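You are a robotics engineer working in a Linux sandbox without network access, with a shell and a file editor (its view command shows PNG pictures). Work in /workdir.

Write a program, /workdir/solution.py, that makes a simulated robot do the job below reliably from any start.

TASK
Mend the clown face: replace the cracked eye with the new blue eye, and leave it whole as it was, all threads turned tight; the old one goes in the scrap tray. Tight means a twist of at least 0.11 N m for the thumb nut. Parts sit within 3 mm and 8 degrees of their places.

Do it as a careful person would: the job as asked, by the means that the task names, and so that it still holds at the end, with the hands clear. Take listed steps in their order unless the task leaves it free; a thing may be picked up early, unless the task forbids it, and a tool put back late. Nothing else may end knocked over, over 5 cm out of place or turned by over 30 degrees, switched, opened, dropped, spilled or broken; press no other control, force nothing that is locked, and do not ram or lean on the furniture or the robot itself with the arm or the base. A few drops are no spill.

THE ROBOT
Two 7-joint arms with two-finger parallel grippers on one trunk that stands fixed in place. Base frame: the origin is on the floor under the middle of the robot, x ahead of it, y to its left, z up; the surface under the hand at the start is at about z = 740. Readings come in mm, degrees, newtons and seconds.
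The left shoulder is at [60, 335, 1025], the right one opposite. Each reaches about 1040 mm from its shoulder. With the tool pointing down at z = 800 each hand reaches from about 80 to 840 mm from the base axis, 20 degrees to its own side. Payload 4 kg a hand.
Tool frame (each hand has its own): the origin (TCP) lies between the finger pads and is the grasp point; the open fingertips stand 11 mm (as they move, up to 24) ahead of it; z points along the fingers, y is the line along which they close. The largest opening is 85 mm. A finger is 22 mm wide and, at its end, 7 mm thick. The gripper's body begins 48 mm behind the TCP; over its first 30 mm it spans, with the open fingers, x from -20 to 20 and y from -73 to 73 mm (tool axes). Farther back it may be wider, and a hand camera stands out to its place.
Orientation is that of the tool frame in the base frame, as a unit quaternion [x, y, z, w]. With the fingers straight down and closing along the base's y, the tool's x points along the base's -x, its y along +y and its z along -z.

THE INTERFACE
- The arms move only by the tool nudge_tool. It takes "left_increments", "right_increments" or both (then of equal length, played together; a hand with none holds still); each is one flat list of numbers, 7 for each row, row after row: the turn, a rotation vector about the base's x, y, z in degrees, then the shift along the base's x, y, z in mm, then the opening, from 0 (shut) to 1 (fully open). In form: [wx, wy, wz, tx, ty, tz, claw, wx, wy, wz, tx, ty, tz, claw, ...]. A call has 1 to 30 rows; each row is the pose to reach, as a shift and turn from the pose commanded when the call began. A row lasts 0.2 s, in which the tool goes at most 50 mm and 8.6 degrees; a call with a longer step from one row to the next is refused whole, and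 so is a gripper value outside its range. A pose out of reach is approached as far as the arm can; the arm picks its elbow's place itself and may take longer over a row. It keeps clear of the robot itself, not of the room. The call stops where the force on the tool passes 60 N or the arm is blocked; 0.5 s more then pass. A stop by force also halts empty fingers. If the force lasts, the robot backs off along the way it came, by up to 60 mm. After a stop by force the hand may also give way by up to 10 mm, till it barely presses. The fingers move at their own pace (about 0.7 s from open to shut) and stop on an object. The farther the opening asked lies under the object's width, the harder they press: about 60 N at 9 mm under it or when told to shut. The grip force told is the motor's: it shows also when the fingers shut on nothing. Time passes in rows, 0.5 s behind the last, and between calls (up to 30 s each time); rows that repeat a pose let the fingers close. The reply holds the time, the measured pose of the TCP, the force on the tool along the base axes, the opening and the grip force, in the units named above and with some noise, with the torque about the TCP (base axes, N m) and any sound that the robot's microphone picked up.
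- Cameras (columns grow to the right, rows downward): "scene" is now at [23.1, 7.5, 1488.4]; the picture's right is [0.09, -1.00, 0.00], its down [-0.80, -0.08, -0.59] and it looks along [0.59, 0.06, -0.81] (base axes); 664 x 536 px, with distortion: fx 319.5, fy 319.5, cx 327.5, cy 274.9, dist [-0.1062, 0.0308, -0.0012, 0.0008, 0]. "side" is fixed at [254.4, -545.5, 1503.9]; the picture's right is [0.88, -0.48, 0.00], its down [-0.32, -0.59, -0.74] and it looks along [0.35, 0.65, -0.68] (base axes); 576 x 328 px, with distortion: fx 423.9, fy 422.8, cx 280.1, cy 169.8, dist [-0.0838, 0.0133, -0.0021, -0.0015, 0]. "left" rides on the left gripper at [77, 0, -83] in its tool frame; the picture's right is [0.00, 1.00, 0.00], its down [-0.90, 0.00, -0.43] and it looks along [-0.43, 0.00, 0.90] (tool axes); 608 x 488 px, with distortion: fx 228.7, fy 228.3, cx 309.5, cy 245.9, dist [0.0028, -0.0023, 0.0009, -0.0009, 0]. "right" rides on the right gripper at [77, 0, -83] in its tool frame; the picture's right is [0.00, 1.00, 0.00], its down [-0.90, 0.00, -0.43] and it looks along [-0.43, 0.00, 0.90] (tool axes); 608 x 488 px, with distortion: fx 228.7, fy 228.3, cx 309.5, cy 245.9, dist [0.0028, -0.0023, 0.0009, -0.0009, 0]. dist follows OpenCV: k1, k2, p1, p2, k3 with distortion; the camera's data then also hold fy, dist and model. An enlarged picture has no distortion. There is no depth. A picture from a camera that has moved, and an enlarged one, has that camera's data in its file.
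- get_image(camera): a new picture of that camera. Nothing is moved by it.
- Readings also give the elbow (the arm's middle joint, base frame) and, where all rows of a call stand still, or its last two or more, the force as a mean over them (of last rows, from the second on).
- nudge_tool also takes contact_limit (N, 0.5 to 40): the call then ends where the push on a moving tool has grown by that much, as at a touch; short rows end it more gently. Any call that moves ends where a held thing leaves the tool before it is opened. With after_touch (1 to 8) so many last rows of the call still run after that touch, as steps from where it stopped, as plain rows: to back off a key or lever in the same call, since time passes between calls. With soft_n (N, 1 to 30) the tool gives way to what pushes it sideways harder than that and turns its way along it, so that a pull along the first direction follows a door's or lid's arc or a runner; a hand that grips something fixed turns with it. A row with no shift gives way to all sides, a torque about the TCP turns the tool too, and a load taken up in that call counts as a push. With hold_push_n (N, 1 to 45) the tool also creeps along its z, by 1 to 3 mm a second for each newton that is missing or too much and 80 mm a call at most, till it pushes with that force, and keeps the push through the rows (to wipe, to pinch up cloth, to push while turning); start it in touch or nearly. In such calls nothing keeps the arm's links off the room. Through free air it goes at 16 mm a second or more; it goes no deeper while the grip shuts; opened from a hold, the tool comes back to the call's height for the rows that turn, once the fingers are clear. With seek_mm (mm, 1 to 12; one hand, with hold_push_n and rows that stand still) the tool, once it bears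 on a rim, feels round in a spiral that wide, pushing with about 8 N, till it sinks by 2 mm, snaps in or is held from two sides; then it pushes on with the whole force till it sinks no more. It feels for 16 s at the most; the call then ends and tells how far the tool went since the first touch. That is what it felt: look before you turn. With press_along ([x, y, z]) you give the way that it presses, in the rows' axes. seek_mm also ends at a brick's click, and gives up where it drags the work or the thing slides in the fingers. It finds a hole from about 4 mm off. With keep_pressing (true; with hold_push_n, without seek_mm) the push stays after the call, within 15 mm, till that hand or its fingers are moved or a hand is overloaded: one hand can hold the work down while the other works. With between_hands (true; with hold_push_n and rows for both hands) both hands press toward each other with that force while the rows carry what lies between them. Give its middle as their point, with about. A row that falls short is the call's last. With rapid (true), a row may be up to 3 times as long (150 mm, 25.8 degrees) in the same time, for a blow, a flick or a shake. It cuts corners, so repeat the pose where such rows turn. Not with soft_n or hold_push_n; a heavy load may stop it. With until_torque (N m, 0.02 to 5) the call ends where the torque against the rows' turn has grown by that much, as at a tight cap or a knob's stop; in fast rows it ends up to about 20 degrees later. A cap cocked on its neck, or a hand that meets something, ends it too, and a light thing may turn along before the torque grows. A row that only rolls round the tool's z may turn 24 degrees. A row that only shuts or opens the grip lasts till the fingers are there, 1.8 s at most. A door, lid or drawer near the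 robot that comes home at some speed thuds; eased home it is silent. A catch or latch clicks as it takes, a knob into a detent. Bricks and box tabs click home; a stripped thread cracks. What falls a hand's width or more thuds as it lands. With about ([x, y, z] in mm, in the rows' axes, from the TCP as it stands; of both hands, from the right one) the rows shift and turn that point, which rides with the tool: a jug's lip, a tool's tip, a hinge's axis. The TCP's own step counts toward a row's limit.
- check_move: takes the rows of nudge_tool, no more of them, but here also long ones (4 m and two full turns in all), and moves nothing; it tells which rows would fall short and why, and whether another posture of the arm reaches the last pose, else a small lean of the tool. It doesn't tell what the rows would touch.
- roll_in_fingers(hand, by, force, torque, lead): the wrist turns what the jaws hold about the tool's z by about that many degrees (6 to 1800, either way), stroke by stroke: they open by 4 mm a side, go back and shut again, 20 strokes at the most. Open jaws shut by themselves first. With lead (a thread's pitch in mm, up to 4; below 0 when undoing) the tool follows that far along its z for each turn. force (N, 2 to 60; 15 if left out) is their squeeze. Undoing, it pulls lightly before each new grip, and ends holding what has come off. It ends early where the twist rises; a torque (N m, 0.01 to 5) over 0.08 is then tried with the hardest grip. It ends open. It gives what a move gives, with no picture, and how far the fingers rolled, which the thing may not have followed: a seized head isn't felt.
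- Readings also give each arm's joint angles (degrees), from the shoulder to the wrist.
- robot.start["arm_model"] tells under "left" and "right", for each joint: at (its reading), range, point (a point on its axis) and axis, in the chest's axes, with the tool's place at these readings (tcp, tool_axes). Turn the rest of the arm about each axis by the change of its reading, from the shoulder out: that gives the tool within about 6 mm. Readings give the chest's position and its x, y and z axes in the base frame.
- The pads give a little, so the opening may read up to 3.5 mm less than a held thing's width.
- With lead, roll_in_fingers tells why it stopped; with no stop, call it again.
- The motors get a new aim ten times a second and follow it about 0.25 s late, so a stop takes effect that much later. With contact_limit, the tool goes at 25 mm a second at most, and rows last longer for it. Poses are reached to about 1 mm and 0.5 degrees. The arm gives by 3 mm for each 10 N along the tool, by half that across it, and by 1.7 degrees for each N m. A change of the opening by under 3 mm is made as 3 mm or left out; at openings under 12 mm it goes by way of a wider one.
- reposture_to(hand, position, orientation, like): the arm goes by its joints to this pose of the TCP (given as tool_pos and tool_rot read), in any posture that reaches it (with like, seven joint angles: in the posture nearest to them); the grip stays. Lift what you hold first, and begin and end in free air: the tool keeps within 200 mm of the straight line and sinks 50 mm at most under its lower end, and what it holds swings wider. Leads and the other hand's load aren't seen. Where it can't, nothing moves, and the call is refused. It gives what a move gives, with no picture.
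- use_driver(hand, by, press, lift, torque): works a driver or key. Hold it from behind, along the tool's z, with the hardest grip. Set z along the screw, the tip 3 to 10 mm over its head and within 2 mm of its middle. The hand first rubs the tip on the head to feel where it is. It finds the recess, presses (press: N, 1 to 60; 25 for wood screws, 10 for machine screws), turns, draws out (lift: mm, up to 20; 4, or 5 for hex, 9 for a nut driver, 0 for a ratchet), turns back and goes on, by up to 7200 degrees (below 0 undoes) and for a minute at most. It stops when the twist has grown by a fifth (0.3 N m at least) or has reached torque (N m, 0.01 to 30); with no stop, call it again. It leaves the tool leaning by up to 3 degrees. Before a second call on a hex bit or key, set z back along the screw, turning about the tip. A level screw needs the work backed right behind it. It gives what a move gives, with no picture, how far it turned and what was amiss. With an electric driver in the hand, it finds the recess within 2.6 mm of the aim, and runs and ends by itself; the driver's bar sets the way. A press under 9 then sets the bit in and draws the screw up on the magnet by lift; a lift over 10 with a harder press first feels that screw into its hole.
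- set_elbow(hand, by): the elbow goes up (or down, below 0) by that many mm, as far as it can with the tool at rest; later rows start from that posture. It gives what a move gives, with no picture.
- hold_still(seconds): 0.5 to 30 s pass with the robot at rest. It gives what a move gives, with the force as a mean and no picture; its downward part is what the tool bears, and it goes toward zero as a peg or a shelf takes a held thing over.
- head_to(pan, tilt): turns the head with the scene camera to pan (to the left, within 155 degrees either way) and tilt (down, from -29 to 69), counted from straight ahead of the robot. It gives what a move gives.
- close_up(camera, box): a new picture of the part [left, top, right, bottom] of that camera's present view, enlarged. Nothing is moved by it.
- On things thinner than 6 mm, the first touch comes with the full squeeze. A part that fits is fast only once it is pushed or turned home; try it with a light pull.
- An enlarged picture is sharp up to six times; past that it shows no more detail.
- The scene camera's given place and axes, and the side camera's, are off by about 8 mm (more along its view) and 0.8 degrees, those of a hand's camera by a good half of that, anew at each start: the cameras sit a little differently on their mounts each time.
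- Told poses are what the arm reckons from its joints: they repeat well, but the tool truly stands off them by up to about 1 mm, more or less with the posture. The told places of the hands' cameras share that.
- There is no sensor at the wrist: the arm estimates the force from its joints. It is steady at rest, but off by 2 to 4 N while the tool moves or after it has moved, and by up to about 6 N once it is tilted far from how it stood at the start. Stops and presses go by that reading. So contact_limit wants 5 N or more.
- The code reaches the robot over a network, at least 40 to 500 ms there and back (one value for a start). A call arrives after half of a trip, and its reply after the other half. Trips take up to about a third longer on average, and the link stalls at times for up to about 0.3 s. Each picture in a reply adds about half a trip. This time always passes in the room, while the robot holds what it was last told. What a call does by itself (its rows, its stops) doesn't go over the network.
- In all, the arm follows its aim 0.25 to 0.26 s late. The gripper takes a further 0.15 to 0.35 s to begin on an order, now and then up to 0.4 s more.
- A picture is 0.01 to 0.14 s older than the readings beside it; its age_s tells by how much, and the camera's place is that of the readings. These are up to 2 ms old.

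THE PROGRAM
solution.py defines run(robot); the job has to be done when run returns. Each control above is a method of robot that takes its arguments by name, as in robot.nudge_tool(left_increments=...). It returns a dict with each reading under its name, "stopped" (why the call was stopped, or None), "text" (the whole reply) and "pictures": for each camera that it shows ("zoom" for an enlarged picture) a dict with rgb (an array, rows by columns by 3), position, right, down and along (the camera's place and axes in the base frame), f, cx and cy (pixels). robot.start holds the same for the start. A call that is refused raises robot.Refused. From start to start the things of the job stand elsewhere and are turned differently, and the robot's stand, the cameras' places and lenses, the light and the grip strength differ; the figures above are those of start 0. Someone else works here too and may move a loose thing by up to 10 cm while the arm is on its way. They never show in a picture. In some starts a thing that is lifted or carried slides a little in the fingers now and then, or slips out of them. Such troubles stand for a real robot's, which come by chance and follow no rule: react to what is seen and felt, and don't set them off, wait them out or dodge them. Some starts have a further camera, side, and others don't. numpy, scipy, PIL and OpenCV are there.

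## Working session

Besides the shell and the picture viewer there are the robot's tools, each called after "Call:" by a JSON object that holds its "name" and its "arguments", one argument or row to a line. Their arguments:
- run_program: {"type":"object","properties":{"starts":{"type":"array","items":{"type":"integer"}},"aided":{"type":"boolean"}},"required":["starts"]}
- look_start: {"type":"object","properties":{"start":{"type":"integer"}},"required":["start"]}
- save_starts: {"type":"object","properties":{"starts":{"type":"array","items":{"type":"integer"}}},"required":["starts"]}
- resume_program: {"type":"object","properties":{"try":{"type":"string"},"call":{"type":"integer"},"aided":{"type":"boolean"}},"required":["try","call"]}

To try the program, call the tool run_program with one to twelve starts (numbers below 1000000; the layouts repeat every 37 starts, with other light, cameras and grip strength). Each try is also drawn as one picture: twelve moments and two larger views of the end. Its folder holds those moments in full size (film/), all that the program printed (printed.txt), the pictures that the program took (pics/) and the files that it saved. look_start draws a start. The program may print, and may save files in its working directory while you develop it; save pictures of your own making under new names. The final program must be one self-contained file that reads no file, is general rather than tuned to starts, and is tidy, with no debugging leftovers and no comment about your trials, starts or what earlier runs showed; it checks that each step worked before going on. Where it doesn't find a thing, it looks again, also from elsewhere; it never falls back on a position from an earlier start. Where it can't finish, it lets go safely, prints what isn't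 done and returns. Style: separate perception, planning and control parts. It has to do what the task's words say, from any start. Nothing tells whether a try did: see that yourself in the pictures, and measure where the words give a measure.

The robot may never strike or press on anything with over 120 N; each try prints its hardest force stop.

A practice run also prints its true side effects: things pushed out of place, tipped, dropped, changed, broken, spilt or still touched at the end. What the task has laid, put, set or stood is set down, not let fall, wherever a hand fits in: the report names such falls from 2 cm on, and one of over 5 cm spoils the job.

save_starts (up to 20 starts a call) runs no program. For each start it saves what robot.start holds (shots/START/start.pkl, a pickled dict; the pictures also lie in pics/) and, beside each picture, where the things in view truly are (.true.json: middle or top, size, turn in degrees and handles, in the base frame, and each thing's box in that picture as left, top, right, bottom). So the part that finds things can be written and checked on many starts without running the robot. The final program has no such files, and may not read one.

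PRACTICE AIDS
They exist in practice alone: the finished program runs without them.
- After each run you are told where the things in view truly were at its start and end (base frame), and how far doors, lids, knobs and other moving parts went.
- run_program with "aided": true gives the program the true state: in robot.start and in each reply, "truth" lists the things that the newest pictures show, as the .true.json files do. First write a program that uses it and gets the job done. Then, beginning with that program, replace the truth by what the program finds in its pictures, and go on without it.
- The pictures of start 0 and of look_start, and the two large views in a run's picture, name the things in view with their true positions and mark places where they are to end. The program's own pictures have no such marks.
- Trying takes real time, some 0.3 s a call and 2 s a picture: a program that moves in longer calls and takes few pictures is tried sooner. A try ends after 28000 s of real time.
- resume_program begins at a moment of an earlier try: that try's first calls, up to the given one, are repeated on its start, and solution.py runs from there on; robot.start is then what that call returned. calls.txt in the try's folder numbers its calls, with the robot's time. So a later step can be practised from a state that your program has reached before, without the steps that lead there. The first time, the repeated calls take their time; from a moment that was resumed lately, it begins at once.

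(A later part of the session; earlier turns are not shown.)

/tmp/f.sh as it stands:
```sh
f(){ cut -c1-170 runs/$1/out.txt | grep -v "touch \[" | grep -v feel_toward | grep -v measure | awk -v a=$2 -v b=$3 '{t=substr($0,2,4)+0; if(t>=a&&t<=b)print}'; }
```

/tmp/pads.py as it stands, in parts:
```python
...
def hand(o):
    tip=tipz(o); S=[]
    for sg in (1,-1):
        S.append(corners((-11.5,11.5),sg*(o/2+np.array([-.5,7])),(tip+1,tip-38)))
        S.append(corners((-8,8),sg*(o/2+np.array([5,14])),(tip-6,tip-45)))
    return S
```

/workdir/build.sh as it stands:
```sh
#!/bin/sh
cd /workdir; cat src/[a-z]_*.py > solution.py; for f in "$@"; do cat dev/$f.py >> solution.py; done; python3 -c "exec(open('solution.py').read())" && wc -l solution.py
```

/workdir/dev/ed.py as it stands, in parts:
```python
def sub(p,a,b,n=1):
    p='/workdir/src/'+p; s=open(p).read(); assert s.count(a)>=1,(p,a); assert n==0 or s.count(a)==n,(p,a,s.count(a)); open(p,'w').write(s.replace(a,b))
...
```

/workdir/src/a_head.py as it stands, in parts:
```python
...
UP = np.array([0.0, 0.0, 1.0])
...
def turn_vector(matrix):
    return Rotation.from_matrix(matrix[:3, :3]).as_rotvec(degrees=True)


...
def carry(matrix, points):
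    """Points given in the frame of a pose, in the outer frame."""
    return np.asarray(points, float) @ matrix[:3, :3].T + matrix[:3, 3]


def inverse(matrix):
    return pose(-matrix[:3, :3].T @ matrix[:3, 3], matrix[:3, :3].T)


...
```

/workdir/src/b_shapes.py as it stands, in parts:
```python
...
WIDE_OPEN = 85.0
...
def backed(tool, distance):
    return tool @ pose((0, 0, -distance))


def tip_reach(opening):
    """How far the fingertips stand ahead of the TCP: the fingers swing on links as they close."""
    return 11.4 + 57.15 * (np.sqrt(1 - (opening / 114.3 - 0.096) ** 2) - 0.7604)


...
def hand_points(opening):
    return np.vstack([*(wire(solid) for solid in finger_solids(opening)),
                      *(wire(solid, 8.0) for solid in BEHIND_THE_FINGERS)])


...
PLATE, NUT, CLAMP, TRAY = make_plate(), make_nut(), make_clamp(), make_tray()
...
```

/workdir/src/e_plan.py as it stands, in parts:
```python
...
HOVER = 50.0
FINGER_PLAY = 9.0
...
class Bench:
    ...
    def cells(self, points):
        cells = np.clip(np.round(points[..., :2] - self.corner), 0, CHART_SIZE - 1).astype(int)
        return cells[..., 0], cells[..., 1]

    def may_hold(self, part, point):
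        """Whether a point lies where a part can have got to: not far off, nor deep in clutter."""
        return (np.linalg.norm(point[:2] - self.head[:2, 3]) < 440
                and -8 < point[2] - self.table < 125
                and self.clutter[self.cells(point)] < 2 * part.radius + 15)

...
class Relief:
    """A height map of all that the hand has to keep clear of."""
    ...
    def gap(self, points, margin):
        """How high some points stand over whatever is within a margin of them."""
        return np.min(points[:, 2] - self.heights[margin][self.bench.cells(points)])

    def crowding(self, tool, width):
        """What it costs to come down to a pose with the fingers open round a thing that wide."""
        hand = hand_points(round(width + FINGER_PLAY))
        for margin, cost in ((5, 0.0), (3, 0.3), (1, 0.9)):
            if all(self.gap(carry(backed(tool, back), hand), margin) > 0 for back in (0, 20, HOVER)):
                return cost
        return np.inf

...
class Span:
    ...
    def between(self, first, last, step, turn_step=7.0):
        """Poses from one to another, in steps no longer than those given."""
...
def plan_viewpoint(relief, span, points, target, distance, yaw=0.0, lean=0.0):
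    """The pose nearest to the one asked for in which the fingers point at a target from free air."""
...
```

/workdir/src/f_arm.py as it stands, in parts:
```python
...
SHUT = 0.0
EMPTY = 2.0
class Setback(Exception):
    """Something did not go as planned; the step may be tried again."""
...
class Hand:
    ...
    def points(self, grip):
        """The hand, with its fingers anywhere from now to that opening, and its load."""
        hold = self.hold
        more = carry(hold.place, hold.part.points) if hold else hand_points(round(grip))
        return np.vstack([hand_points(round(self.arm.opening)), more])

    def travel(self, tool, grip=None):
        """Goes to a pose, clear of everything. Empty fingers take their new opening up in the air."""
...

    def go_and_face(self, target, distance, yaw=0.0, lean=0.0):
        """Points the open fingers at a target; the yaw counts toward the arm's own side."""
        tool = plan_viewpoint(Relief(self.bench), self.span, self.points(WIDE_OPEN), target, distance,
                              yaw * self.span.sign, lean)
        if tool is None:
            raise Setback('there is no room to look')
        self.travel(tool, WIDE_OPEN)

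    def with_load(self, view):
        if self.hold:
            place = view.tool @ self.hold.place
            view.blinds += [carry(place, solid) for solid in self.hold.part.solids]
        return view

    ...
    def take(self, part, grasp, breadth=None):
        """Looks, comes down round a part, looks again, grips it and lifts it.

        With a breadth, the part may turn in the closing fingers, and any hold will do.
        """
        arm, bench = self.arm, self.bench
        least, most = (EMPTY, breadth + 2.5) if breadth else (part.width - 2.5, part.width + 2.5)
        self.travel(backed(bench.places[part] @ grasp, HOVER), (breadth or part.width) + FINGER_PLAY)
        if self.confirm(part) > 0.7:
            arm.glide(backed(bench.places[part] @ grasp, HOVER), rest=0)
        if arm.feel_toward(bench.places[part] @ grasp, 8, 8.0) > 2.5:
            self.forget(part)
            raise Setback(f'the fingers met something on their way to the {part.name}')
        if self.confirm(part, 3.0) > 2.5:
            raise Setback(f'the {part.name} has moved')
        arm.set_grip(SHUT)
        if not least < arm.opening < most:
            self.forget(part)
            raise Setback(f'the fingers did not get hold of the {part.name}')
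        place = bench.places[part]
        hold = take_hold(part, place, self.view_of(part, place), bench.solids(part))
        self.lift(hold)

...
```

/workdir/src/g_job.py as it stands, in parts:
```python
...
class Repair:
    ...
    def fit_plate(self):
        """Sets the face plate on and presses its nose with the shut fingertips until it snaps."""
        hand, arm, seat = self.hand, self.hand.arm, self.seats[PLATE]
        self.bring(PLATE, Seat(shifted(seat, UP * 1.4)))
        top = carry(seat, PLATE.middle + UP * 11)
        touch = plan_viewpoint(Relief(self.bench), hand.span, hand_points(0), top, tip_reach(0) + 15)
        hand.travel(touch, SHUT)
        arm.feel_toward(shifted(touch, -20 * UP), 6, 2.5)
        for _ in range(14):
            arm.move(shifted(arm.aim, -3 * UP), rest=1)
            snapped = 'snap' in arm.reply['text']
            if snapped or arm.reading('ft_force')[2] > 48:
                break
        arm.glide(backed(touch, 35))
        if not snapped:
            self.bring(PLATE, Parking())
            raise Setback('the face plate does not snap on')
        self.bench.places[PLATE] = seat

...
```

```bash
cd /workdir && . /tmp/f.sh; f 036_start0 0 2000 | cut -c1-200| head -70; grep -c . runs/036_start0/calls.txt
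```

```text
[ 645 c2] fit_plate 
[ 645 c2]  bring face plate Seat
[ 645 c2]   search face plate
[ 647 c4]    examine (face plate face plate) [ 556.83 -200.06  748.78]
[ 654 c10]     = recognise face plate Fit(1.00 P[ 555.1 -186.7  781.3][-86.  32. -11.]) err[-0.3  0.3 -0.7] yaw-175.0 tilt146
[ 654 c10]    = examine  face plate 
[ 654 c10]   = search  face plate 
[ 654 c10]   fish_out face plate
[ 654 c10]    take face plate P[-46.5   0.8  -2.5] h-112.3 t58.0 21.00
[ 694 c17]     = take_hold face plate Hold(0.00 pinch[-6.56 43.64 15.5 ] swing122.2) err[ 3.7  3.3 -1.7] yaw-162.0 tilt150
[ 696 c19]    shed 
[ 696 c20]       > check_move right hand would fall short: row 5 (row 5: joint 6 at its end (1 is at the shoulder)
[ 708 c26]     = lower  23.82 
[ 711 c28]   search face plate
[ 716 c32]    examine (face plate face plate) [ 481.15 -101.87  748.78]
[ 723 c38]     = recognise face plate Fit(0.95 P[ 477.8 -102.2  780.9][-196.   29.  -20.]) err[-0.   0.1 -0.8] yaw74.0 tilt145
[ 723 c38]    = examine  face plate 
[ 723 c38]   = search  face plate 
[ 723 c38]   fish_out face plate
[ 723 c38]    take face plate P[-39.2  21.8  -2.5] h-143.4 t58.0 21.00
[ 761 c45]     = take_hold face plate Hold(0.00 pinch[-7.91 41.03 16.76] swing122.1) err[ 7.  -6.9 -1.8] yaw88.0 tilt144
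[ 763 c47]    shed 
[ 763 c48]       > check_move right hand would fall short: row 4 (row 4: joint 6 at its end (1 is at the shoulder)
[ 774 c54]     = lower  22.32 
[ 777 c56]   search face plate
[ 783 c60]    examine (face plate face plate) [461.58 -99.04 748.78]
[ 790 c66]     = recognise face plate Fit(0.96 P[ 457.4 -100.8  781. ][-37. -30.  17.]) err[-0.5 -0.4 -0.5] yaw53.0 tilt146
[ 790 c66]    = examine  face plate 
[ 790 c66]   = search  face plate 
[ 790 c66]   fish_out face plate
[ 790 c66]    take face plate P[ 34.1 -27.6  -2.5] h27.1 t58.0 21.00
[ 827 c73]     = take_hold face plate Hold(0.00 pinch[-7.33 40.59 16.4 ] swing122.2) err[ 0.5 -3.4 -1.5] yaw62.0 tilt148
[ 830 c75]    shed 
[ 830 c76]       > check_move right hand would fall short: row 4 (row 4: joint 6 at its end (1 is at the shoulder)
[ 840 c82]     = lower  27.62 
[ 843 c84]   search face plate
[ 849 c88]    examine (face plate face plate) [422.99 -53.24 748.78]
[ 855 c94]     = recognise face plate Fit(0.99 P[442.4 -52.  781.4][-120.   33.    2.]) err[-0.1 -0.3 -0.9] yaw151.0 tilt147
[ 855 c94]    = examine  face plate 
[ 855 c94]   = search  face plate 
[ 855 c94]   fish_out face plate
[ 855 c94]    take face plate P[-34.1  27.6  -2.5] h-152.9 t58.0 21.00
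[ 895 c101]     = take_hold face plate Hold(0.00 pinch[-6.77 40.02 15.46] swing122.1) err[ 3.9  0.7 -1.9] yaw159.0 tilt151
[ 897 c103]    shed 
[ 897 c104]       > check_move right hand would fall short: row 5 (row 5: joint 6 at its end (1 is at the shoulder)
[ 909 c110]     = lower  28.02 
[ 912 c112]   !! SETBACK the face plate does not come to lie right
[ 912 c112] recover 
[ 914 c114] fit_plate 
[ 914 c114]  bring face plate Seat
[ 914 c114]   search face plate
[ 919 c117]    examine (face plate face plate) [ 480.94 -161.28  748.78]
[ 926 c123]     = recognise face plate Fit(0.84 P[ 483.3 -160.4  739.8] h85.0 t0.0) err[0.3 0.  0.1] yaw-3.0 tilt0
[ 926 c123]    = examine  face plate 
[ 926 c123]   = search  face plate 
[ 926 c124]   = first_in_reach  Plan(0.94 P[596.8 -64.9 852.5][-60.  -0.   0.]) 
[ 926 c124]   take face plate P[-7.9  0.  59. ][-60.  -0.   0.]
[ 936 c127]    = refine face plate Fit(0.85 P[ 483.7 -159.9  739.8] h86.4 t0.0) err[0.7 0.5 0.1] yaw-3.0 tilt0
[ 938 c129]    = refine face plate Fit(0.73 P[ 483.5 -159.8  739.8] h87.9 t0.0) err[0.6 0.6 0.1] yaw-3.0 tilt0
[ 940 c131]    = take_hold face plate Hold(0.68 pinch[ 0.31 -0.17 17.32] swing-0.0) err[0.6 0.5 0.1] yaw-4.0 tilt0
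[ 940 c131]   put Seat
[ 940 c132]    = first_in_reach  Plan(0.73 P[597.2 -65.  855.8][-61.   0.  -0.]) 
[ 946 c136]    = check_hold  Hold(0.68 pinch[ 0.31 -0.17 17.32] swing-0.0) err[ 0.  -0.2  0.1] yaw-91.0 tilt0 same
[ 952 c138]    = lower  -0.20 
[ 955 c141]    = refine face plate Fit(0.69 P[604.9 -64.8 793.5] h-1.5 t0.0) err[ 0.3 -0.8  0.8] yaw-91.0 tilt0
[ 964 c146]    > nudge_tool  [597.1, -64.7, 869.0] F [-3.0, -0.1, 14.2] Tz 0.11 o 0.0 g 49.6 yaw 0.0
[ 965 c147]    > nudge_tool  [597.2, -64.5, 868.9] F [-4.4, -2.0, 18.9] Tz 0.1 o 0.0 g 49.2 yaw -0.1
[ 966 c148]    > nudge_tool  [597.2, -64.6, 868.8] F [-5.1, -2.2, 23.2] Tz 0.13 o 0.0 g 49.2 yaw 0.0
[ 967 c149]    > nudge_tool  [597.0, -64.5, 868.8] F [-4.7, -2.5, 27.1] Tz 0.1 o 0.0 g 50.0 yaw -0.1
[ 968 c150]    > nudge_tool  [597.0, -63.7, 868.5] F [-6.2, -3.7, 31.1] Tz 0.08 o 0.0 g 49.7 yaw -0.1
517
```

```bash
cd /workdir && ./build.sh; awk 'length>100{print FILENAME": "FNR": "length": "$0}' src/*.py; python3 -m pyflakes solution.py 2>&1 | head; python3 - <<'EOF'
import ast,re
s=open('/workdir/solution.py').read(); t=ast.parse(s)
names=set()
for n in ast.walk(t):
    if isinstance(n,(ast.FunctionDef,ast.ClassDef)): names.add(n.name)
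    if isinstance(n,ast.Assign):
        for x in ast.walk(n):
            if isinstance(x,ast.Name) and isinstance(x.ctx,ast.Store): names.add(x.id)
            if isinstance(x,ast.Attribute) and isinstance(x.ctx,ast.Store): names.add(x.attr)
    if isinstance(n,ast.arg): names.add(n.arg)
for n in sorted(names):
    if len(re.findall(r'\b'+n+r'\b',s))<2: print('once',n)
EOF
```

```text
1972 solution.py
src/b_shapes.py: 165: 102:     """The eye clamp as it looks when it stands on its edge: on its tail and a ring, or both rings."""
src/c_core.py: 116: 101:     """The points of an outline as a view sees it, in the part's frame, and their outward normals."""
src/c_core.py: 137: 101:     """On each line of pixels, where the outline's material ends: counted in samples from the middle.
src/e_plan.py: 92: 101:             if all(self.gap(carry(backed(tool, back), hand), margin) > 0 for back in (0, 20, HOVER)):
src/e_plan.py: 183: 101:     """The pose nearest to the one asked for in which the fingers point at a target from free air."""
src/e_plan.py: 306: 102:     """Plans to lay down a part that is held anyhow, first those that leave it most nearly at rest."""
src/f_arm.py: 38: 101:         flat = [(*turn_vector(tool @ inverse(self.aim)), *(tool - self.aim)[:3, 3], grip / WIDE_OPEN)
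src/f_arm.py: 160: 102:         """Goes to a pose, clear of everything. Empty fingers take their new opening up in the air."""
src/f_arm.py: 174: 102:         tool = plan_viewpoint(Relief(self.bench), self.span, self.points(WIDE_OPEN), target, distance,
src/f_arm.py: 240: 101:             return np.linalg.norm((lead - near)[:2]) + 5 * self.bench.clutter[self.bench.cells(lead)]
src/f_arm.py: 310: 101:         self.travel(backed(bench.places[part] @ grasp, HOVER), (breadth or part.width) + FINGER_PLAY)
src/g_job.py: 25: 101:     """Looks at a supposed nose from two high places; gives a hand with a first idea of the bench."""
src/g_job.py: 139: 101:         """A slow stroke with a firm grip that ends at a twist; tells whether it met that at once."""
src/g_job.py: 304: 101:         touch = plan_viewpoint(Relief(self.bench), hand.span, hand_points(0), top, tip_reach(0) + 15)
python3.13: No module named pyflakes
once run
```

```bash
cd /workdir && cat > /tmp/e1.py <<'EOF'
exec(open('/workdir/dev/ed.py').read())
sub('b_shapes.py','''"""The eye clamp as it looks when it stands on its edge: on its tail and a ring, or both rings."""''','''"""The eye clamp as it looks when it stands on edge: on its tail and a ring, or both rings."""''')
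sub('c_core.py','''"""The points of an outline as a view sees it, in the part's frame, and their outward normals."""''','''"""The points of an outline as a view sees it, in the part's frame, and their normals."""''')
sub('c_core.py','''"""On each line of pixels, where the outline's material ends: counted in samples from the middle.''','''"""Where the outline's material ends on each line of pixels, in samples from the middle.''')
sub('e_plan.py','''        for margin, cost in ((5, 0.0), (3, 0.3), (1, 0.9)):
            if all(self.gap(carry(backed(tool, back), hand), margin) > 0 for back in (0, 20, HOVER)):
''','''        stages = [backed(tool, back) for back in (0, 20, HOVER)]
        for margin, cost in ((5, 0.0), (3, 0.3), (1, 0.9)):
            if all(self.gap(carry(stage, hand), margin) > 0 for stage in stages):
''')
sub('e_plan.py','''"""The pose nearest to the one asked for in which the fingers point at a target from free air."""''','''"""The pose in free air, nearest to the one asked for, that points the fingers at a target."""''')
sub('e_plan.py','''"""Plans to lay down a part that is held anyhow, first those that leave it most nearly at rest."""''','''"""Plans to lay down a part that is held anyhow, first those that leave it nearest to rest."""''')
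sub('e_plan.py','''    def may_hold(self, part, point):''','''    def clutter_at(self, point):
        return self.clutter[self.cells(point)]

    def may_hold(self, part, point):''')
sub('e_plan.py','''                and self.clutter[self.cells(point)] < 2''','''                and self.clutter_at(point) < 2''')
sub('f_arm.py','''5 * self.bench.clutter[self.bench.cells(lead)]''','''5 * self.bench.clutter_at(lead)''')
sub('f_arm.py','''        flat = [(*turn_vector(tool @ inverse(self.aim)), *(tool - self.aim)[:3, 3], grip / WIDE_OPEN)
                for tool, grip in rows]
''','''        flat = [(*turn_vector(tool @ inverse(self.aim)), *(tool - self.aim)[:3, 3],
                 grip / WIDE_OPEN) for tool, grip in rows]
''')
sub('f_arm.py','''"""Goes to a pose, clear of everything. Empty fingers take their new opening up in the air."""''','''"""Goes to a pose, clear of everything. Empty fingers take their new opening on the way."""''')
between('f_arm.py','    def go_and_face','    def with_load','''    def go_and_face(self, target, distance, yaw=0.0, lean=0.0, grip=WIDE_OPEN):
        """Points the fingers at a target; the yaw counts toward the arm's own side."""
        tool = plan_viewpoint(Relief(self.bench), self.span, self.points(grip), target, distance,
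                              yaw * self.span.sign, lean)
        if tool is None:
            raise Setback('there is no room for the hand')
        self.travel(tool, grip)

''')
sub('f_arm.py','''        least, most = (EMPTY, breadth + 2.5) if breadth else (part.width - 2.5, part.width + 2.5)
        self.travel(backed(bench.places[part] @ grasp, HOVER), (breadth or part.width) + FINGER_PLAY)
''','''        least, width = (EMPTY, breadth) if breadth else (part.width - 2.5, part.width)
        self.travel(backed(bench.places[part] @ grasp, HOVER), width + FINGER_PLAY)
''')
sub('f_arm.py','''        if not least < arm.opening < most:''','''        if not least < arm.opening < width + 2.5:''')
sub('g_job.py','''"""Looks at a supposed nose from two high places; gives a hand with a first idea of the bench."""''','''"""Looks at a supposed nose from above; gives a hand that knows the bench, and wide views."""''')
sub('g_job.py','''"""A slow stroke with a firm grip that ends at a twist; tells whether it met that at once."""''','''"""A slow stroke with a firm grip that ends at a twist; tells if it met that at once."""''')
sub('g_job.py','''        top = carry(seat, PLATE.middle + UP * 11)
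        touch = plan_viewpoint(Relief(self.bench), hand.span, hand_points(0), top, tip_reach(0) + 15)
        hand.travel(touch, SHUT)
''','''        hand.go_and_face(carry(seat, PLATE.middle + UP * 11), tip_reach(SHUT) + 15, grip=SHUT)
        touch = arm.aim
''')
EOF
python3 /tmp/e1.py; ./build.sh hook; rm -f out.txt; awk 'length>100{print FILENAME": "FNR": "length": "$0}' src/*.py
```

```text
2063 solution.py
```

Call:
{"name": "run_program", "arguments": {
  "starts": [37,42,46,48,53,54,55,56,38,40,44,50],
  "aided": true
}}

```text
start 37: the program ran to its end; ended at 783 s after 355 calls; force stops 0; side effects: none; picture: runs/037_start37/film.png
truly, at the start (base frame, mm): blue eye middle [614.0, -47.0, 804.0], turned -90.0 degrees; blue eye middle [492.0, 14.0, 757.0], turned 76.0 degrees; face plate middle [605.0, -65.0, 818.0], turned -90.0 degrees; cracked eye middle [614.0, -83.0, 804.0], turned -90.0 degrees; mend scrap top [593.0, 78.0, 744.0], turned -128.0 degrees; pinned hair strip middle [485.0, 254.0, 756.0], turned 0.0 degrees; pinned hair strip middle [541.0, 254.0, 756.0], turned 0.0 degrees; pinned hair strip middle [597.0, 254.0, 756.0], turned 0.0 degrees; scrap tray middle [593.0, 78.0, 751.0], turned -128.0 degrees; purple doll t-shirt middle [633.0, -552.0, 761.0], its own corners (two of the hem, then the upper outer ends) [[572.0, -631.0, 742.0], [622.0, -616.0, 762.0], [727.0, -631.0, 743.0], [596.0, -459.0, 741.0]], the middle of its top edge [720.0, -581.0, 748.0], 26% lying open; pinned hair strip middle [653.0, 254.0, 756.0], turned 0.0 degrees
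truly, at the end (base frame, mm): blue eye middle [615.0, -47.0, 804.0], turned -90.0 degrees; blue eye middle [614.0, -83.0, 804.0], turned 26.0 degrees; face plate middle [605.0, -65.0, 818.0], turned -92.0 degrees; cracked eye middle [594.0, 79.0, 761.0], turned -38.0 degrees; mend scrap top [593.0, 78.0, 744.0], turned -128.0 degrees; doll eye box middle [485.0, 670.0, 748.0], turned -6.0 degrees; purple doll t-shirt middle [633.0, -552.0, 761.0], its own corners (two of the hem, then the upper outer ends) [[572.0, -631.0, 742.0], [622.0, -616.0, 762.0], [727.0, -631.0, 743.0], [596.0, -459.0, 741.0]], the middle of its top edge [720.0, -581.0, 748.0], 26% lying open; lace card middle [595.0, 672.0, 748.0], turned 3.0 degrees
The clown face is mended, and the cracked eye is in the scrap tray.

start 42: the program ran to its end; ended at 594 s after 338 calls; force stops 0; side effects: none; picture: runs/037_start42/film.png
truly, at the start (base frame, mm): blue eye middle [614.0, -47.0, 804.0], turned -90.0 degrees; blue eye middle [495.0, -12.0, 757.0], turned 64.0 degrees; face plate middle [605.0, -65.0, 818.0], turned -90.0 degrees; cracked eye middle [614.0, -83.0, 804.0], turned -90.0 degrees; mend scrap top [588.0, 87.0, 744.0], turned -121.0 degrees; pinned hair strip middle [485.0, 254.0, 756.0], turned 0.0 degrees; pinned hair strip middle [541.0, 254.0, 756.0], turned 0.0 degrees; scrap tray middle [588.0, 87.0, 751.0], turned -121.0 degrees; pinned hair strip middle [597.0, 254.0, 756.0], turned 0.0 degrees; pinned hair strip middle [653.0, 254.0, 756.0], turned 0.0 degrees; leaflet middle [816.0, -118.0, 873.0], turned -89.0 degrees; pinned hair strip middle [709.0, 254.0, 756.0], turned 0.0 degrees
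truly, at the end (base frame, mm): blue eye middle [614.0, -83.0, 804.0], turned 14.0 degrees; face plate middle [605.0, -65.0, 818.0], turned -91.0 degrees; cracked eye middle [589.0, 87.0, 761.0], turned -41.0 degrees; mend scrap top [588.0, 87.0, 744.0], turned -121.0 degrees; doll eye box middle [485.0, 670.0, 748.0], turned -6.0 degrees; purple doll t-shirt middle [633.0, -552.0, 761.0], its own corners (two of the hem, then the upper outer ends) [[572.0, -631.0, 742.0], [622.0, -616.0, 762.0], [727.0, -631.0, 743.0], [596.0, -459.0, 741.0]], the middle of its top edge [720.0, -581.0, 748.0], 26% lying open; lace card middle [595.0, 672.0, 748.0], turned 3.0 degrees
The clown face is mended, and the cracked eye is in the scrap tray.

start 46: the program ran to its end; ended at 658 s after 347 calls; force stops 0; side effects: none; picture: runs/037_start46/film.png
truly, at the start (base frame, mm): blue eye middle [614.0, 3.0, 804.0], turned -90.0 degrees; blue eye middle [627.0, 150.0, 757.0], turned -8.0 degrees; face plate middle [605.0, -15.0, 818.0], turned -90.0 degrees; cracked eye middle [614.0, -33.0, 804.0], turned -90.0 degrees; mend scrap top [582.0, -158.0, 744.0], turned -146.0 degrees; scrap tray middle [582.0, -158.0, 751.0], turned -146.0 degrees; pinned hair strip middle [485.0, 304.0, 756.0], turned 0.0 degrees; pinned hair strip middle [541.0, 304.0, 756.0], turned 0.0 degrees; pinned hair strip middle [597.0, 304.0, 756.0], turned 0.0 degrees; purple doll t-shirt middle [633.0, -502.0, 761.0], its own corners (two of the hem, then the upper outer ends) [[572.0, -581.0, 742.0], [622.0, -566.0, 762.0], [727.0, -581.0, 743.0], [596.0, -409.0, 741.0]], the middle of its top edge [720.0, -531.0, 748.0], 26% lying open; pinned hair strip middle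 [653.0, 304.0, 756.0], turned 0.0 degrees; leaflet middle [778.0, -42.0, 873.0], turned -89.0 degrees; pinned hair strip middle [709.0, 304.0, 756.0], turned 0.0 degrees
truly, at the end (base frame, mm): blue eye middle [614.0, 3.0, 804.0], turned -90.0 degrees; blue eye middle [614.0, -33.0, 804.0], turned -68.0 degrees; face plate middle [605.0, -15.0, 818.0], turned -90.0 degrees; cracked eye middle [581.0, -157.0, 761.0], turned -37.0 degrees; mend scrap top [582.0, -158.0, 744.0], turned -146.0 degrees; doll eye box middle [485.0, 720.0, 748.0], turned -6.0 degrees; purple doll t-shirt middle [633.0, -502.0, 761.0], its own corners (two of the hem, then the upper outer ends) [[572.0, -581.0, 742.0], [622.0, -566.0, 762.0], [727.0, -581.0, 743.0], [596.0, -409.0, 741.0]], the middle of its top edge [720.0, -531.0, 748.0], 26% lying open
The clown face is mended, and the cracked eye is in the scrap tray.

start 48: the program ran to its end; ended at 635 s after 335 calls; force stops 0; side effects: none; picture: runs/037_start48/film.png
truly, at the start (base frame, mm): blue eye middle [664.0, 53.0, 804.0], turned -90.0 degrees; blue eye middle [512.0, 83.0, 757.0], turned -32.0 degrees; face plate middle [655.0, 35.0, 818.0], turned -90.0 degrees; mend scrap top [489.0, -28.0, 744.0], turned -100.0 degrees; scrap tray middle [489.0, -28.0, 751.0], turned -100.0 degrees; pinned hair strip middle [535.0, 354.0, 756.0], turned 0.0 degrees; pinned hair strip middle [591.0, 354.0, 756.0], turned 0.0 degrees; pinned hair strip middle [647.0, 354.0, 756.0], turned 0.0 degrees
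truly, at the end (base frame, mm): blue eye middle [664.0, 53.0, 804.0], turned -90.0 degrees; blue eye middle [664.0, 17.0, 804.0], turned -72.0 degrees; face plate middle [655.0, 35.0, 818.0], turned -88.0 degrees; cracked eye middle [492.0, -28.0, 761.0], turned -50.0 degrees; mend scrap top [489.0, -28.0, 744.0], turned -100.0 degrees; pinned hair strip middle [535.0, 354.0, 756.0], turned 0.0 degrees; pinned hair strip middle [591.0, 354.0, 756.0], turned 0.0 degrees; pinned hair strip middle [647.0, 354.0, 756.0], turned 0.0 degrees
The clown face is mended, and the cracked eye is in the scrap tray.

start 53: the program ran to its end; ended at 658 s after 386 calls; force stops 0; side effects: none; picture: runs/037_start53/film.png
truly, at the start (base frame, mm): blue eye middle [614.0, -47.0, 804.0], turned -90.0 degrees; blue eye middle [656.0, -184.0, 757.0], turned 80.0 degrees; face plate middle [605.0, -65.0, 818.0], turned -90.0 degrees; cracked eye middle [614.0, -83.0, 804.0], turned -90.0 degrees; mend scrap top [448.0, -94.0, 744.0], turned -85.0 degrees; scrap tray middle [448.0, -94.0, 751.0], turned -85.0 degrees; purple doll t-shirt middle [633.0, -552.0, 761.0], its own corners (two of the hem, then the upper outer ends) [[572.0, -631.0, 742.0], [622.0, -616.0, 762.0], [727.0, -631.0, 743.0], [596.0, -459.0, 741.0]], the middle of its top edge [720.0, -581.0, 748.0], 26% lying open; leaflet middle [793.0, -141.0, 873.0], turned -90.0 degrees; pinned hair strip middle [485.0, 254.0, 756.0], turned 0.0 degrees; pinned hair strip middle [541.0, 254.0, 756.0], turned 0.0 degrees
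truly, at the end (base frame, mm): blue eye middle [614.0, -47.0, 804.0], turned -90.0 degrees; blue eye middle [614.0, -83.0, 804.0], turned 29.0 degrees; face plate middle [605.0, -65.0, 818.0], turned -89.0 degrees; cracked eye middle [449.0, -94.0, 761.0], turned -45.0 degrees; mend scrap top [448.0, -94.0, 744.0], turned -85.0 degrees; doll eye box middle [485.0, 670.0, 748.0], turned -6.0 degrees; purple doll t-shirt middle [633.0, -552.0, 761.0], its own corners (two of the hem, then the upper outer ends) [[572.0, -631.0, 742.0], [622.0, -616.0, 762.0], [727.0, -631.0, 743.0], [596.0, -459.0, 741.0]], the middle of its top edge [720.0, -581.0, 748.0], 26% lying open; lace card middle [595.0, 672.0, 748.0], turned 3.0 degrees
The clown face is mended, and the cracked eye is in the scrap tray.

start 54: the program ran to its end; ended at 662 s after 334 calls; force stops 0; side effects: none; picture: runs/037_start54/film.png
truly, at the start (base frame, mm): blue eye middle [664.0, 3.0, 804.0], turned -90.0 degrees; blue eye middle [592.0, 114.0, 757.0], turned 88.0 degrees; face plate middle [655.0, -15.0, 818.0], turned -90.0 degrees; mend scrap top [654.0, -191.0, 744.0], turned -65.0 degrees; pinned hair strip middle [535.0, 304.0, 756.0], turned 0.0 degrees; pinned hair strip middle [591.0, 304.0, 756.0], turned 0.0 degrees; scrap tray middle [654.0, -191.0, 751.0], turned -65.0 degrees; pinned hair strip middle [647.0, 304.0, 756.0], turned 0.0 degrees
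truly, at the end (base frame, mm): blue eye middle [664.0, 3.0, 804.0], turned -90.0 degrees; blue eye middle [664.0, -33.0, 804.0], turned 38.0 degrees; face plate middle [655.0, -15.0, 818.0], turned -90.0 degrees; cracked eye middle [655.0, -190.0, 761.0], turned -36.0 degrees; mend scrap top [654.0, -191.0, 744.0], turned -65.0 degrees; doll eye box middle [535.0, 720.0, 748.0], turned -6.0 degrees
The clown face is mended, and the cracked eye is in the scrap tray.

start 55: the program ran to its end; ended at 697 s after 342 calls; force stops 0; side effects: none; picture: runs/037_start55/film.png
truly, at the start (base frame, mm): blue eye middle [714.0, 103.0, 804.0], turned -90.0 degrees; blue eye middle [694.0, -32.0, 757.0], turned 84.0 degrees; face plate middle [705.0, 85.0, 818.0], turned -90.0 degrees; cracked eye middle [714.0, 67.0, 804.0], turned -90.0 degrees; mend scrap top [527.0, 29.0, 744.0], turned -60.0 degrees; scrap tray middle [527.0, 29.0, 751.0], turned -60.0 degrees; pinned hair strip middle [585.0, 404.0, 756.0], turned 0.0 degrees; pinned hair strip middle [641.0, 404.0, 756.0], turned 0.0 degrees; pinned hair strip middle [697.0, 404.0, 756.0], turned 0.0 degrees; pinned hair strip middle [753.0, 404.0, 756.0], turned 0.0 degrees
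truly, at the end (base frame, mm): blue eye middle [714.0, 103.0, 804.0], turned -89.0 degrees; blue eye middle [714.0, 67.0, 804.0], turned 143.0 degrees; face plate middle [705.0, 85.0, 818.0], turned -89.0 degrees; cracked eye middle [529.0, 29.0, 761.0], turned -148.0 degrees; mend scrap top [527.0, 29.0, 744.0], turned -60.0 degrees; pinned hair strip middle [585.0, 404.0, 756.0], turned 0.0 degrees; pinned hair strip middle [641.0, 404.0, 756.0], turned 0.0 degrees; pinned hair strip middle [697.0, 404.0, 756.0], turned 0.0 degrees
The clown face is mended, and the cracked eye is in the scrap tray.

start 56: the program ran to its end; ended at 94 s after 76 calls; force stops 0; side effects: none; picture: runs/037_start56/film.png
truly, at the start (base frame, mm): blue eye middle [664.0, -47.0, 804.0], turned -90.0 degrees; blue eye middle [722.0, -173.0, 757.0], turned -37.0 degrees; face plate middle [655.0, -65.0, 818.0], turned -90.0 degrees; cracked eye middle [664.0, -83.0, 804.0], turned -90.0 degrees; mend scrap top [521.0, -110.0, 744.0], turned 50.0 degrees; pinned hair strip middle [535.0, 254.0, 756.0], turned 0.0 degrees; pinned hair strip middle [591.0, 254.0, 756.0], turned 0.0 degrees; scrap tray middle [521.0, -110.0, 751.0], turned 50.0 degrees; pinned hair strip middle [647.0, 254.0, 756.0], turned 0.0 degrees; purple doll t-shirt middle [683.0, -552.0, 761.0], its own corners (two of the hem, then the upper outer ends) [[622.0, -631.0, 742.0], [672.0, -616.0, 762.0], [777.0, -631.0, 743.0], [646.0, -459.0, 741.0]], the middle of its top edge [770.0, -581.0, 748.0], 26% lying open; pinned hair strip middle [703.0, 254.0, 756.0], turned 0.0 degrees
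truly, at the end (base frame, mm): blue eye middle [664.0, -47.0, 804.0], turned -90.0 degrees; blue eye middle [722.0, -173.0, 757.0], turned -37.0 degrees; face plate middle [655.0, -65.0, 818.0], turned -90.0 degrees; cracked eye middle [664.0, -83.0, 804.0], turned -90.0 degrees; mend scrap top [521.0, -110.0, 744.0], turned 50.0 degrees; pinned hair strip middle [535.0, 254.0, 756.0], turned 0.0 degrees; pinned hair strip middle [591.0, 254.0, 756.0], turned 0.0 degrees; pinned hair strip middle [647.0, 254.0, 756.0], turned 0.0 degrees
truly, parts that move: teal mailer right inner wall turns from 90 (shut) to 0 (open) degrees: 0 at the start, 0 to 0 on the way, 0 at the end; teal mailer right wall top turns from 90 (shut) to 0 (open) degrees: 0 at the start, 0 to 0 on the way, 0 at the end; teal mailer right front ear turns from 90 (shut) to 0 (open) degrees: -0 at the start, -0 to -0 on the way, -0 at the end; teal mailer right outer wall turns from 90 (shut) to 0 (open) degrees: -0 at the start, -0 to -0 on the way, -0 at the end
Nothing is done: the clown face is nowhere to be seen.

start 38: the program ran to its end; ended at 630 s after 349 calls; force stops 0; side effects: none; picture: runs/037_start38/film.png
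truly, at the start (base frame, mm): blue eye middle [664.0, 103.0, 804.0], turned -90.0 degrees; blue eye middle [697.0, -62.0, 757.0], turned -16.0 degrees; face plate middle [655.0, 85.0, 818.0], turned -90.0 degrees; cracked eye middle [664.0, 67.0, 804.0], turned -90.0 degrees; mend scrap top [656.0, 232.0, 744.0], turned 53.0 degrees; pinned hair strip middle [535.0, 404.0, 756.0], turned 0.0 degrees; scrap tray middle [656.0, 232.0, 751.0], turned 53.0 degrees; pinned hair strip middle [591.0, 404.0, 756.0], turned 0.0 degrees
truly, at the end (base frame, mm): blue eye middle [664.0, 103.0, 804.0], turned -90.0 degrees; blue eye middle [664.0, 67.0, 804.0], turned 58.0 degrees; face plate middle [655.0, 85.0, 818.0], turned -90.0 degrees; cracked eye middle [654.0, 232.0, 761.0], turned -177.0 degrees; mend scrap top [656.0, 232.0, 744.0], turned 53.0 degrees; pinned hair strip middle [535.0, 404.0, 756.0], turned 0.0 degrees; pinned hair strip middle [591.0, 404.0, 756.0], turned 0.0 degrees; pinned hair strip middle [647.0, 404.0, 756.0], turned 0.0 degrees
The clown face is mended, and the cracked eye is in the scrap tray.

start 40: the program ran to its end; ended at 707 s after 378 calls; force stops 0; side effects: none; picture: runs/037_start40/film.png
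truly, at the start (base frame, mm): blue eye middle [664.0, 3.0, 804.0], turned -90.0 degrees; blue eye middle [529.0, 108.0, 757.0], turned -92.0 degrees; face plate middle [655.0, -15.0, 818.0], turned -90.0 degrees; cracked eye middle [664.0, -33.0, 804.0], turned -90.0 degrees; mend scrap top [504.0, -57.0, 744.0], turned 33.0 degrees; scrap tray middle [504.0, -57.0, 751.0], turned 33.0 degrees; pinned hair strip middle [535.0, 304.0, 756.0], turned 0.0 degrees; pinned hair strip middle [591.0, 304.0, 756.0], turned 0.0 degrees; pinned hair strip middle [647.0, 304.0, 756.0], turned 0.0 degrees
truly, at the end (base frame, mm): blue eye middle [664.0, 3.0, 804.0], turned -90.0 degrees; blue eye middle [664.0, -33.0, 804.0], turned -142.0 degrees; face plate middle [655.0, -15.0, 818.0], turned -92.0 degrees; cracked eye middle [504.0, -57.0, 761.0], turned -38.0 degrees; mend scrap top [504.0, -57.0, 744.0], turned 33.0 degrees; doll eye box middle [535.0, 720.0, 748.0], turned -6.0 degrees
The clown face is mended, and the cracked eye is in the scrap tray.

start 44: the program ran to its end; ended at 618 s after 342 calls; force stops 0; side effects: none; picture: runs/037_start44/film.png
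truly, at the start (base frame, mm): blue eye middle [495.0, 137.0, 757.0], turned -37.0 degrees; face plate middle [655.0, 35.0, 818.0], turned -90.0 degrees; cracked eye middle [664.0, 17.0, 804.0], turned -90.0 degrees; mend scrap top [713.0, -84.0, 744.0], turned 7.0 degrees; pinned hair strip middle [535.0, 354.0, 756.0], turned 0.0 degrees; pinned hair strip middle [591.0, 354.0, 756.0], turned 0.0 degrees; pinned hair strip middle [647.0, 354.0, 756.0], turned 0.0 degrees; pinned hair strip middle [703.0, 354.0, 756.0], turned 0.0 degrees; pinned hair strip middle [759.0, 354.0, 756.0], turned 0.0 degrees; pinned hair strip middle [815.0, 354.0, 756.0], turned 0.0 degrees
truly, at the end (base frame, mm): blue eye middle [664.0, 53.0, 804.0], turned -90.0 degrees; blue eye middle [664.0, 17.0, 804.0], turned -77.0 degrees; face plate middle [655.0, 35.0, 818.0], turned -90.0 degrees; cracked eye middle [712.0, -84.0, 761.0], turned -174.0 degrees; mend scrap top [713.0, -84.0, 744.0], turned 7.0 degrees; pinned hair strip middle [535.0, 354.0, 756.0], turned 0.0 degrees; pinned hair strip middle [591.0, 354.0, 756.0], turned 0.0 degrees; pinned hair strip middle [647.0, 354.0, 756.0], turned 0.0 degrees
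The clown face is mended, and the cracked eye is in the scrap tray.

start 50: the program ran to its end; ended at 624 s after 371 calls; force stops 0; side effects: none; picture: runs/037_start50/film.png
truly, at the start (base frame, mm): blue eye middle [668.0, -14.0, 757.0], turned -150.0 degrees; face plate middle [655.0, -115.0, 818.0], turned -90.0 degrees; cracked eye middle [664.0, -133.0, 804.0], turned -90.0 degrees; mend scrap top [467.0, -76.0, 744.0], turned 50.0 degrees; pinned hair strip middle [535.0, 204.0, 756.0], turned 0.0 degrees; scrap tray middle [467.0, -76.0, 751.0], turned 50.0 degrees; pinned hair strip middle [591.0, 204.0, 756.0], turned 0.0 degrees; pinned hair strip middle [647.0, 204.0, 756.0], turned 0.0 degrees; pinned hair strip middle [703.0, 204.0, 756.0], turned 0.0 degrees; pinned hair strip middle [759.0, 204.0, 756.0], turned 0.0 degrees
truly, at the end (base frame, mm): blue eye middle [664.0, -133.0, 804.0], turned 160.0 degrees; face plate middle [655.0, -115.0, 818.0], turned -92.0 degrees; cracked eye middle [466.0, -75.0, 761.0], turned -41.0 degrees; mend scrap top [467.0, -76.0, 744.0], turned 50.0 degrees; doll eye box middle [535.0, 620.0, 748.0], turned -6.0 degrees
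The clown face is mended, and the cracked eye is in the scrap tray.
```

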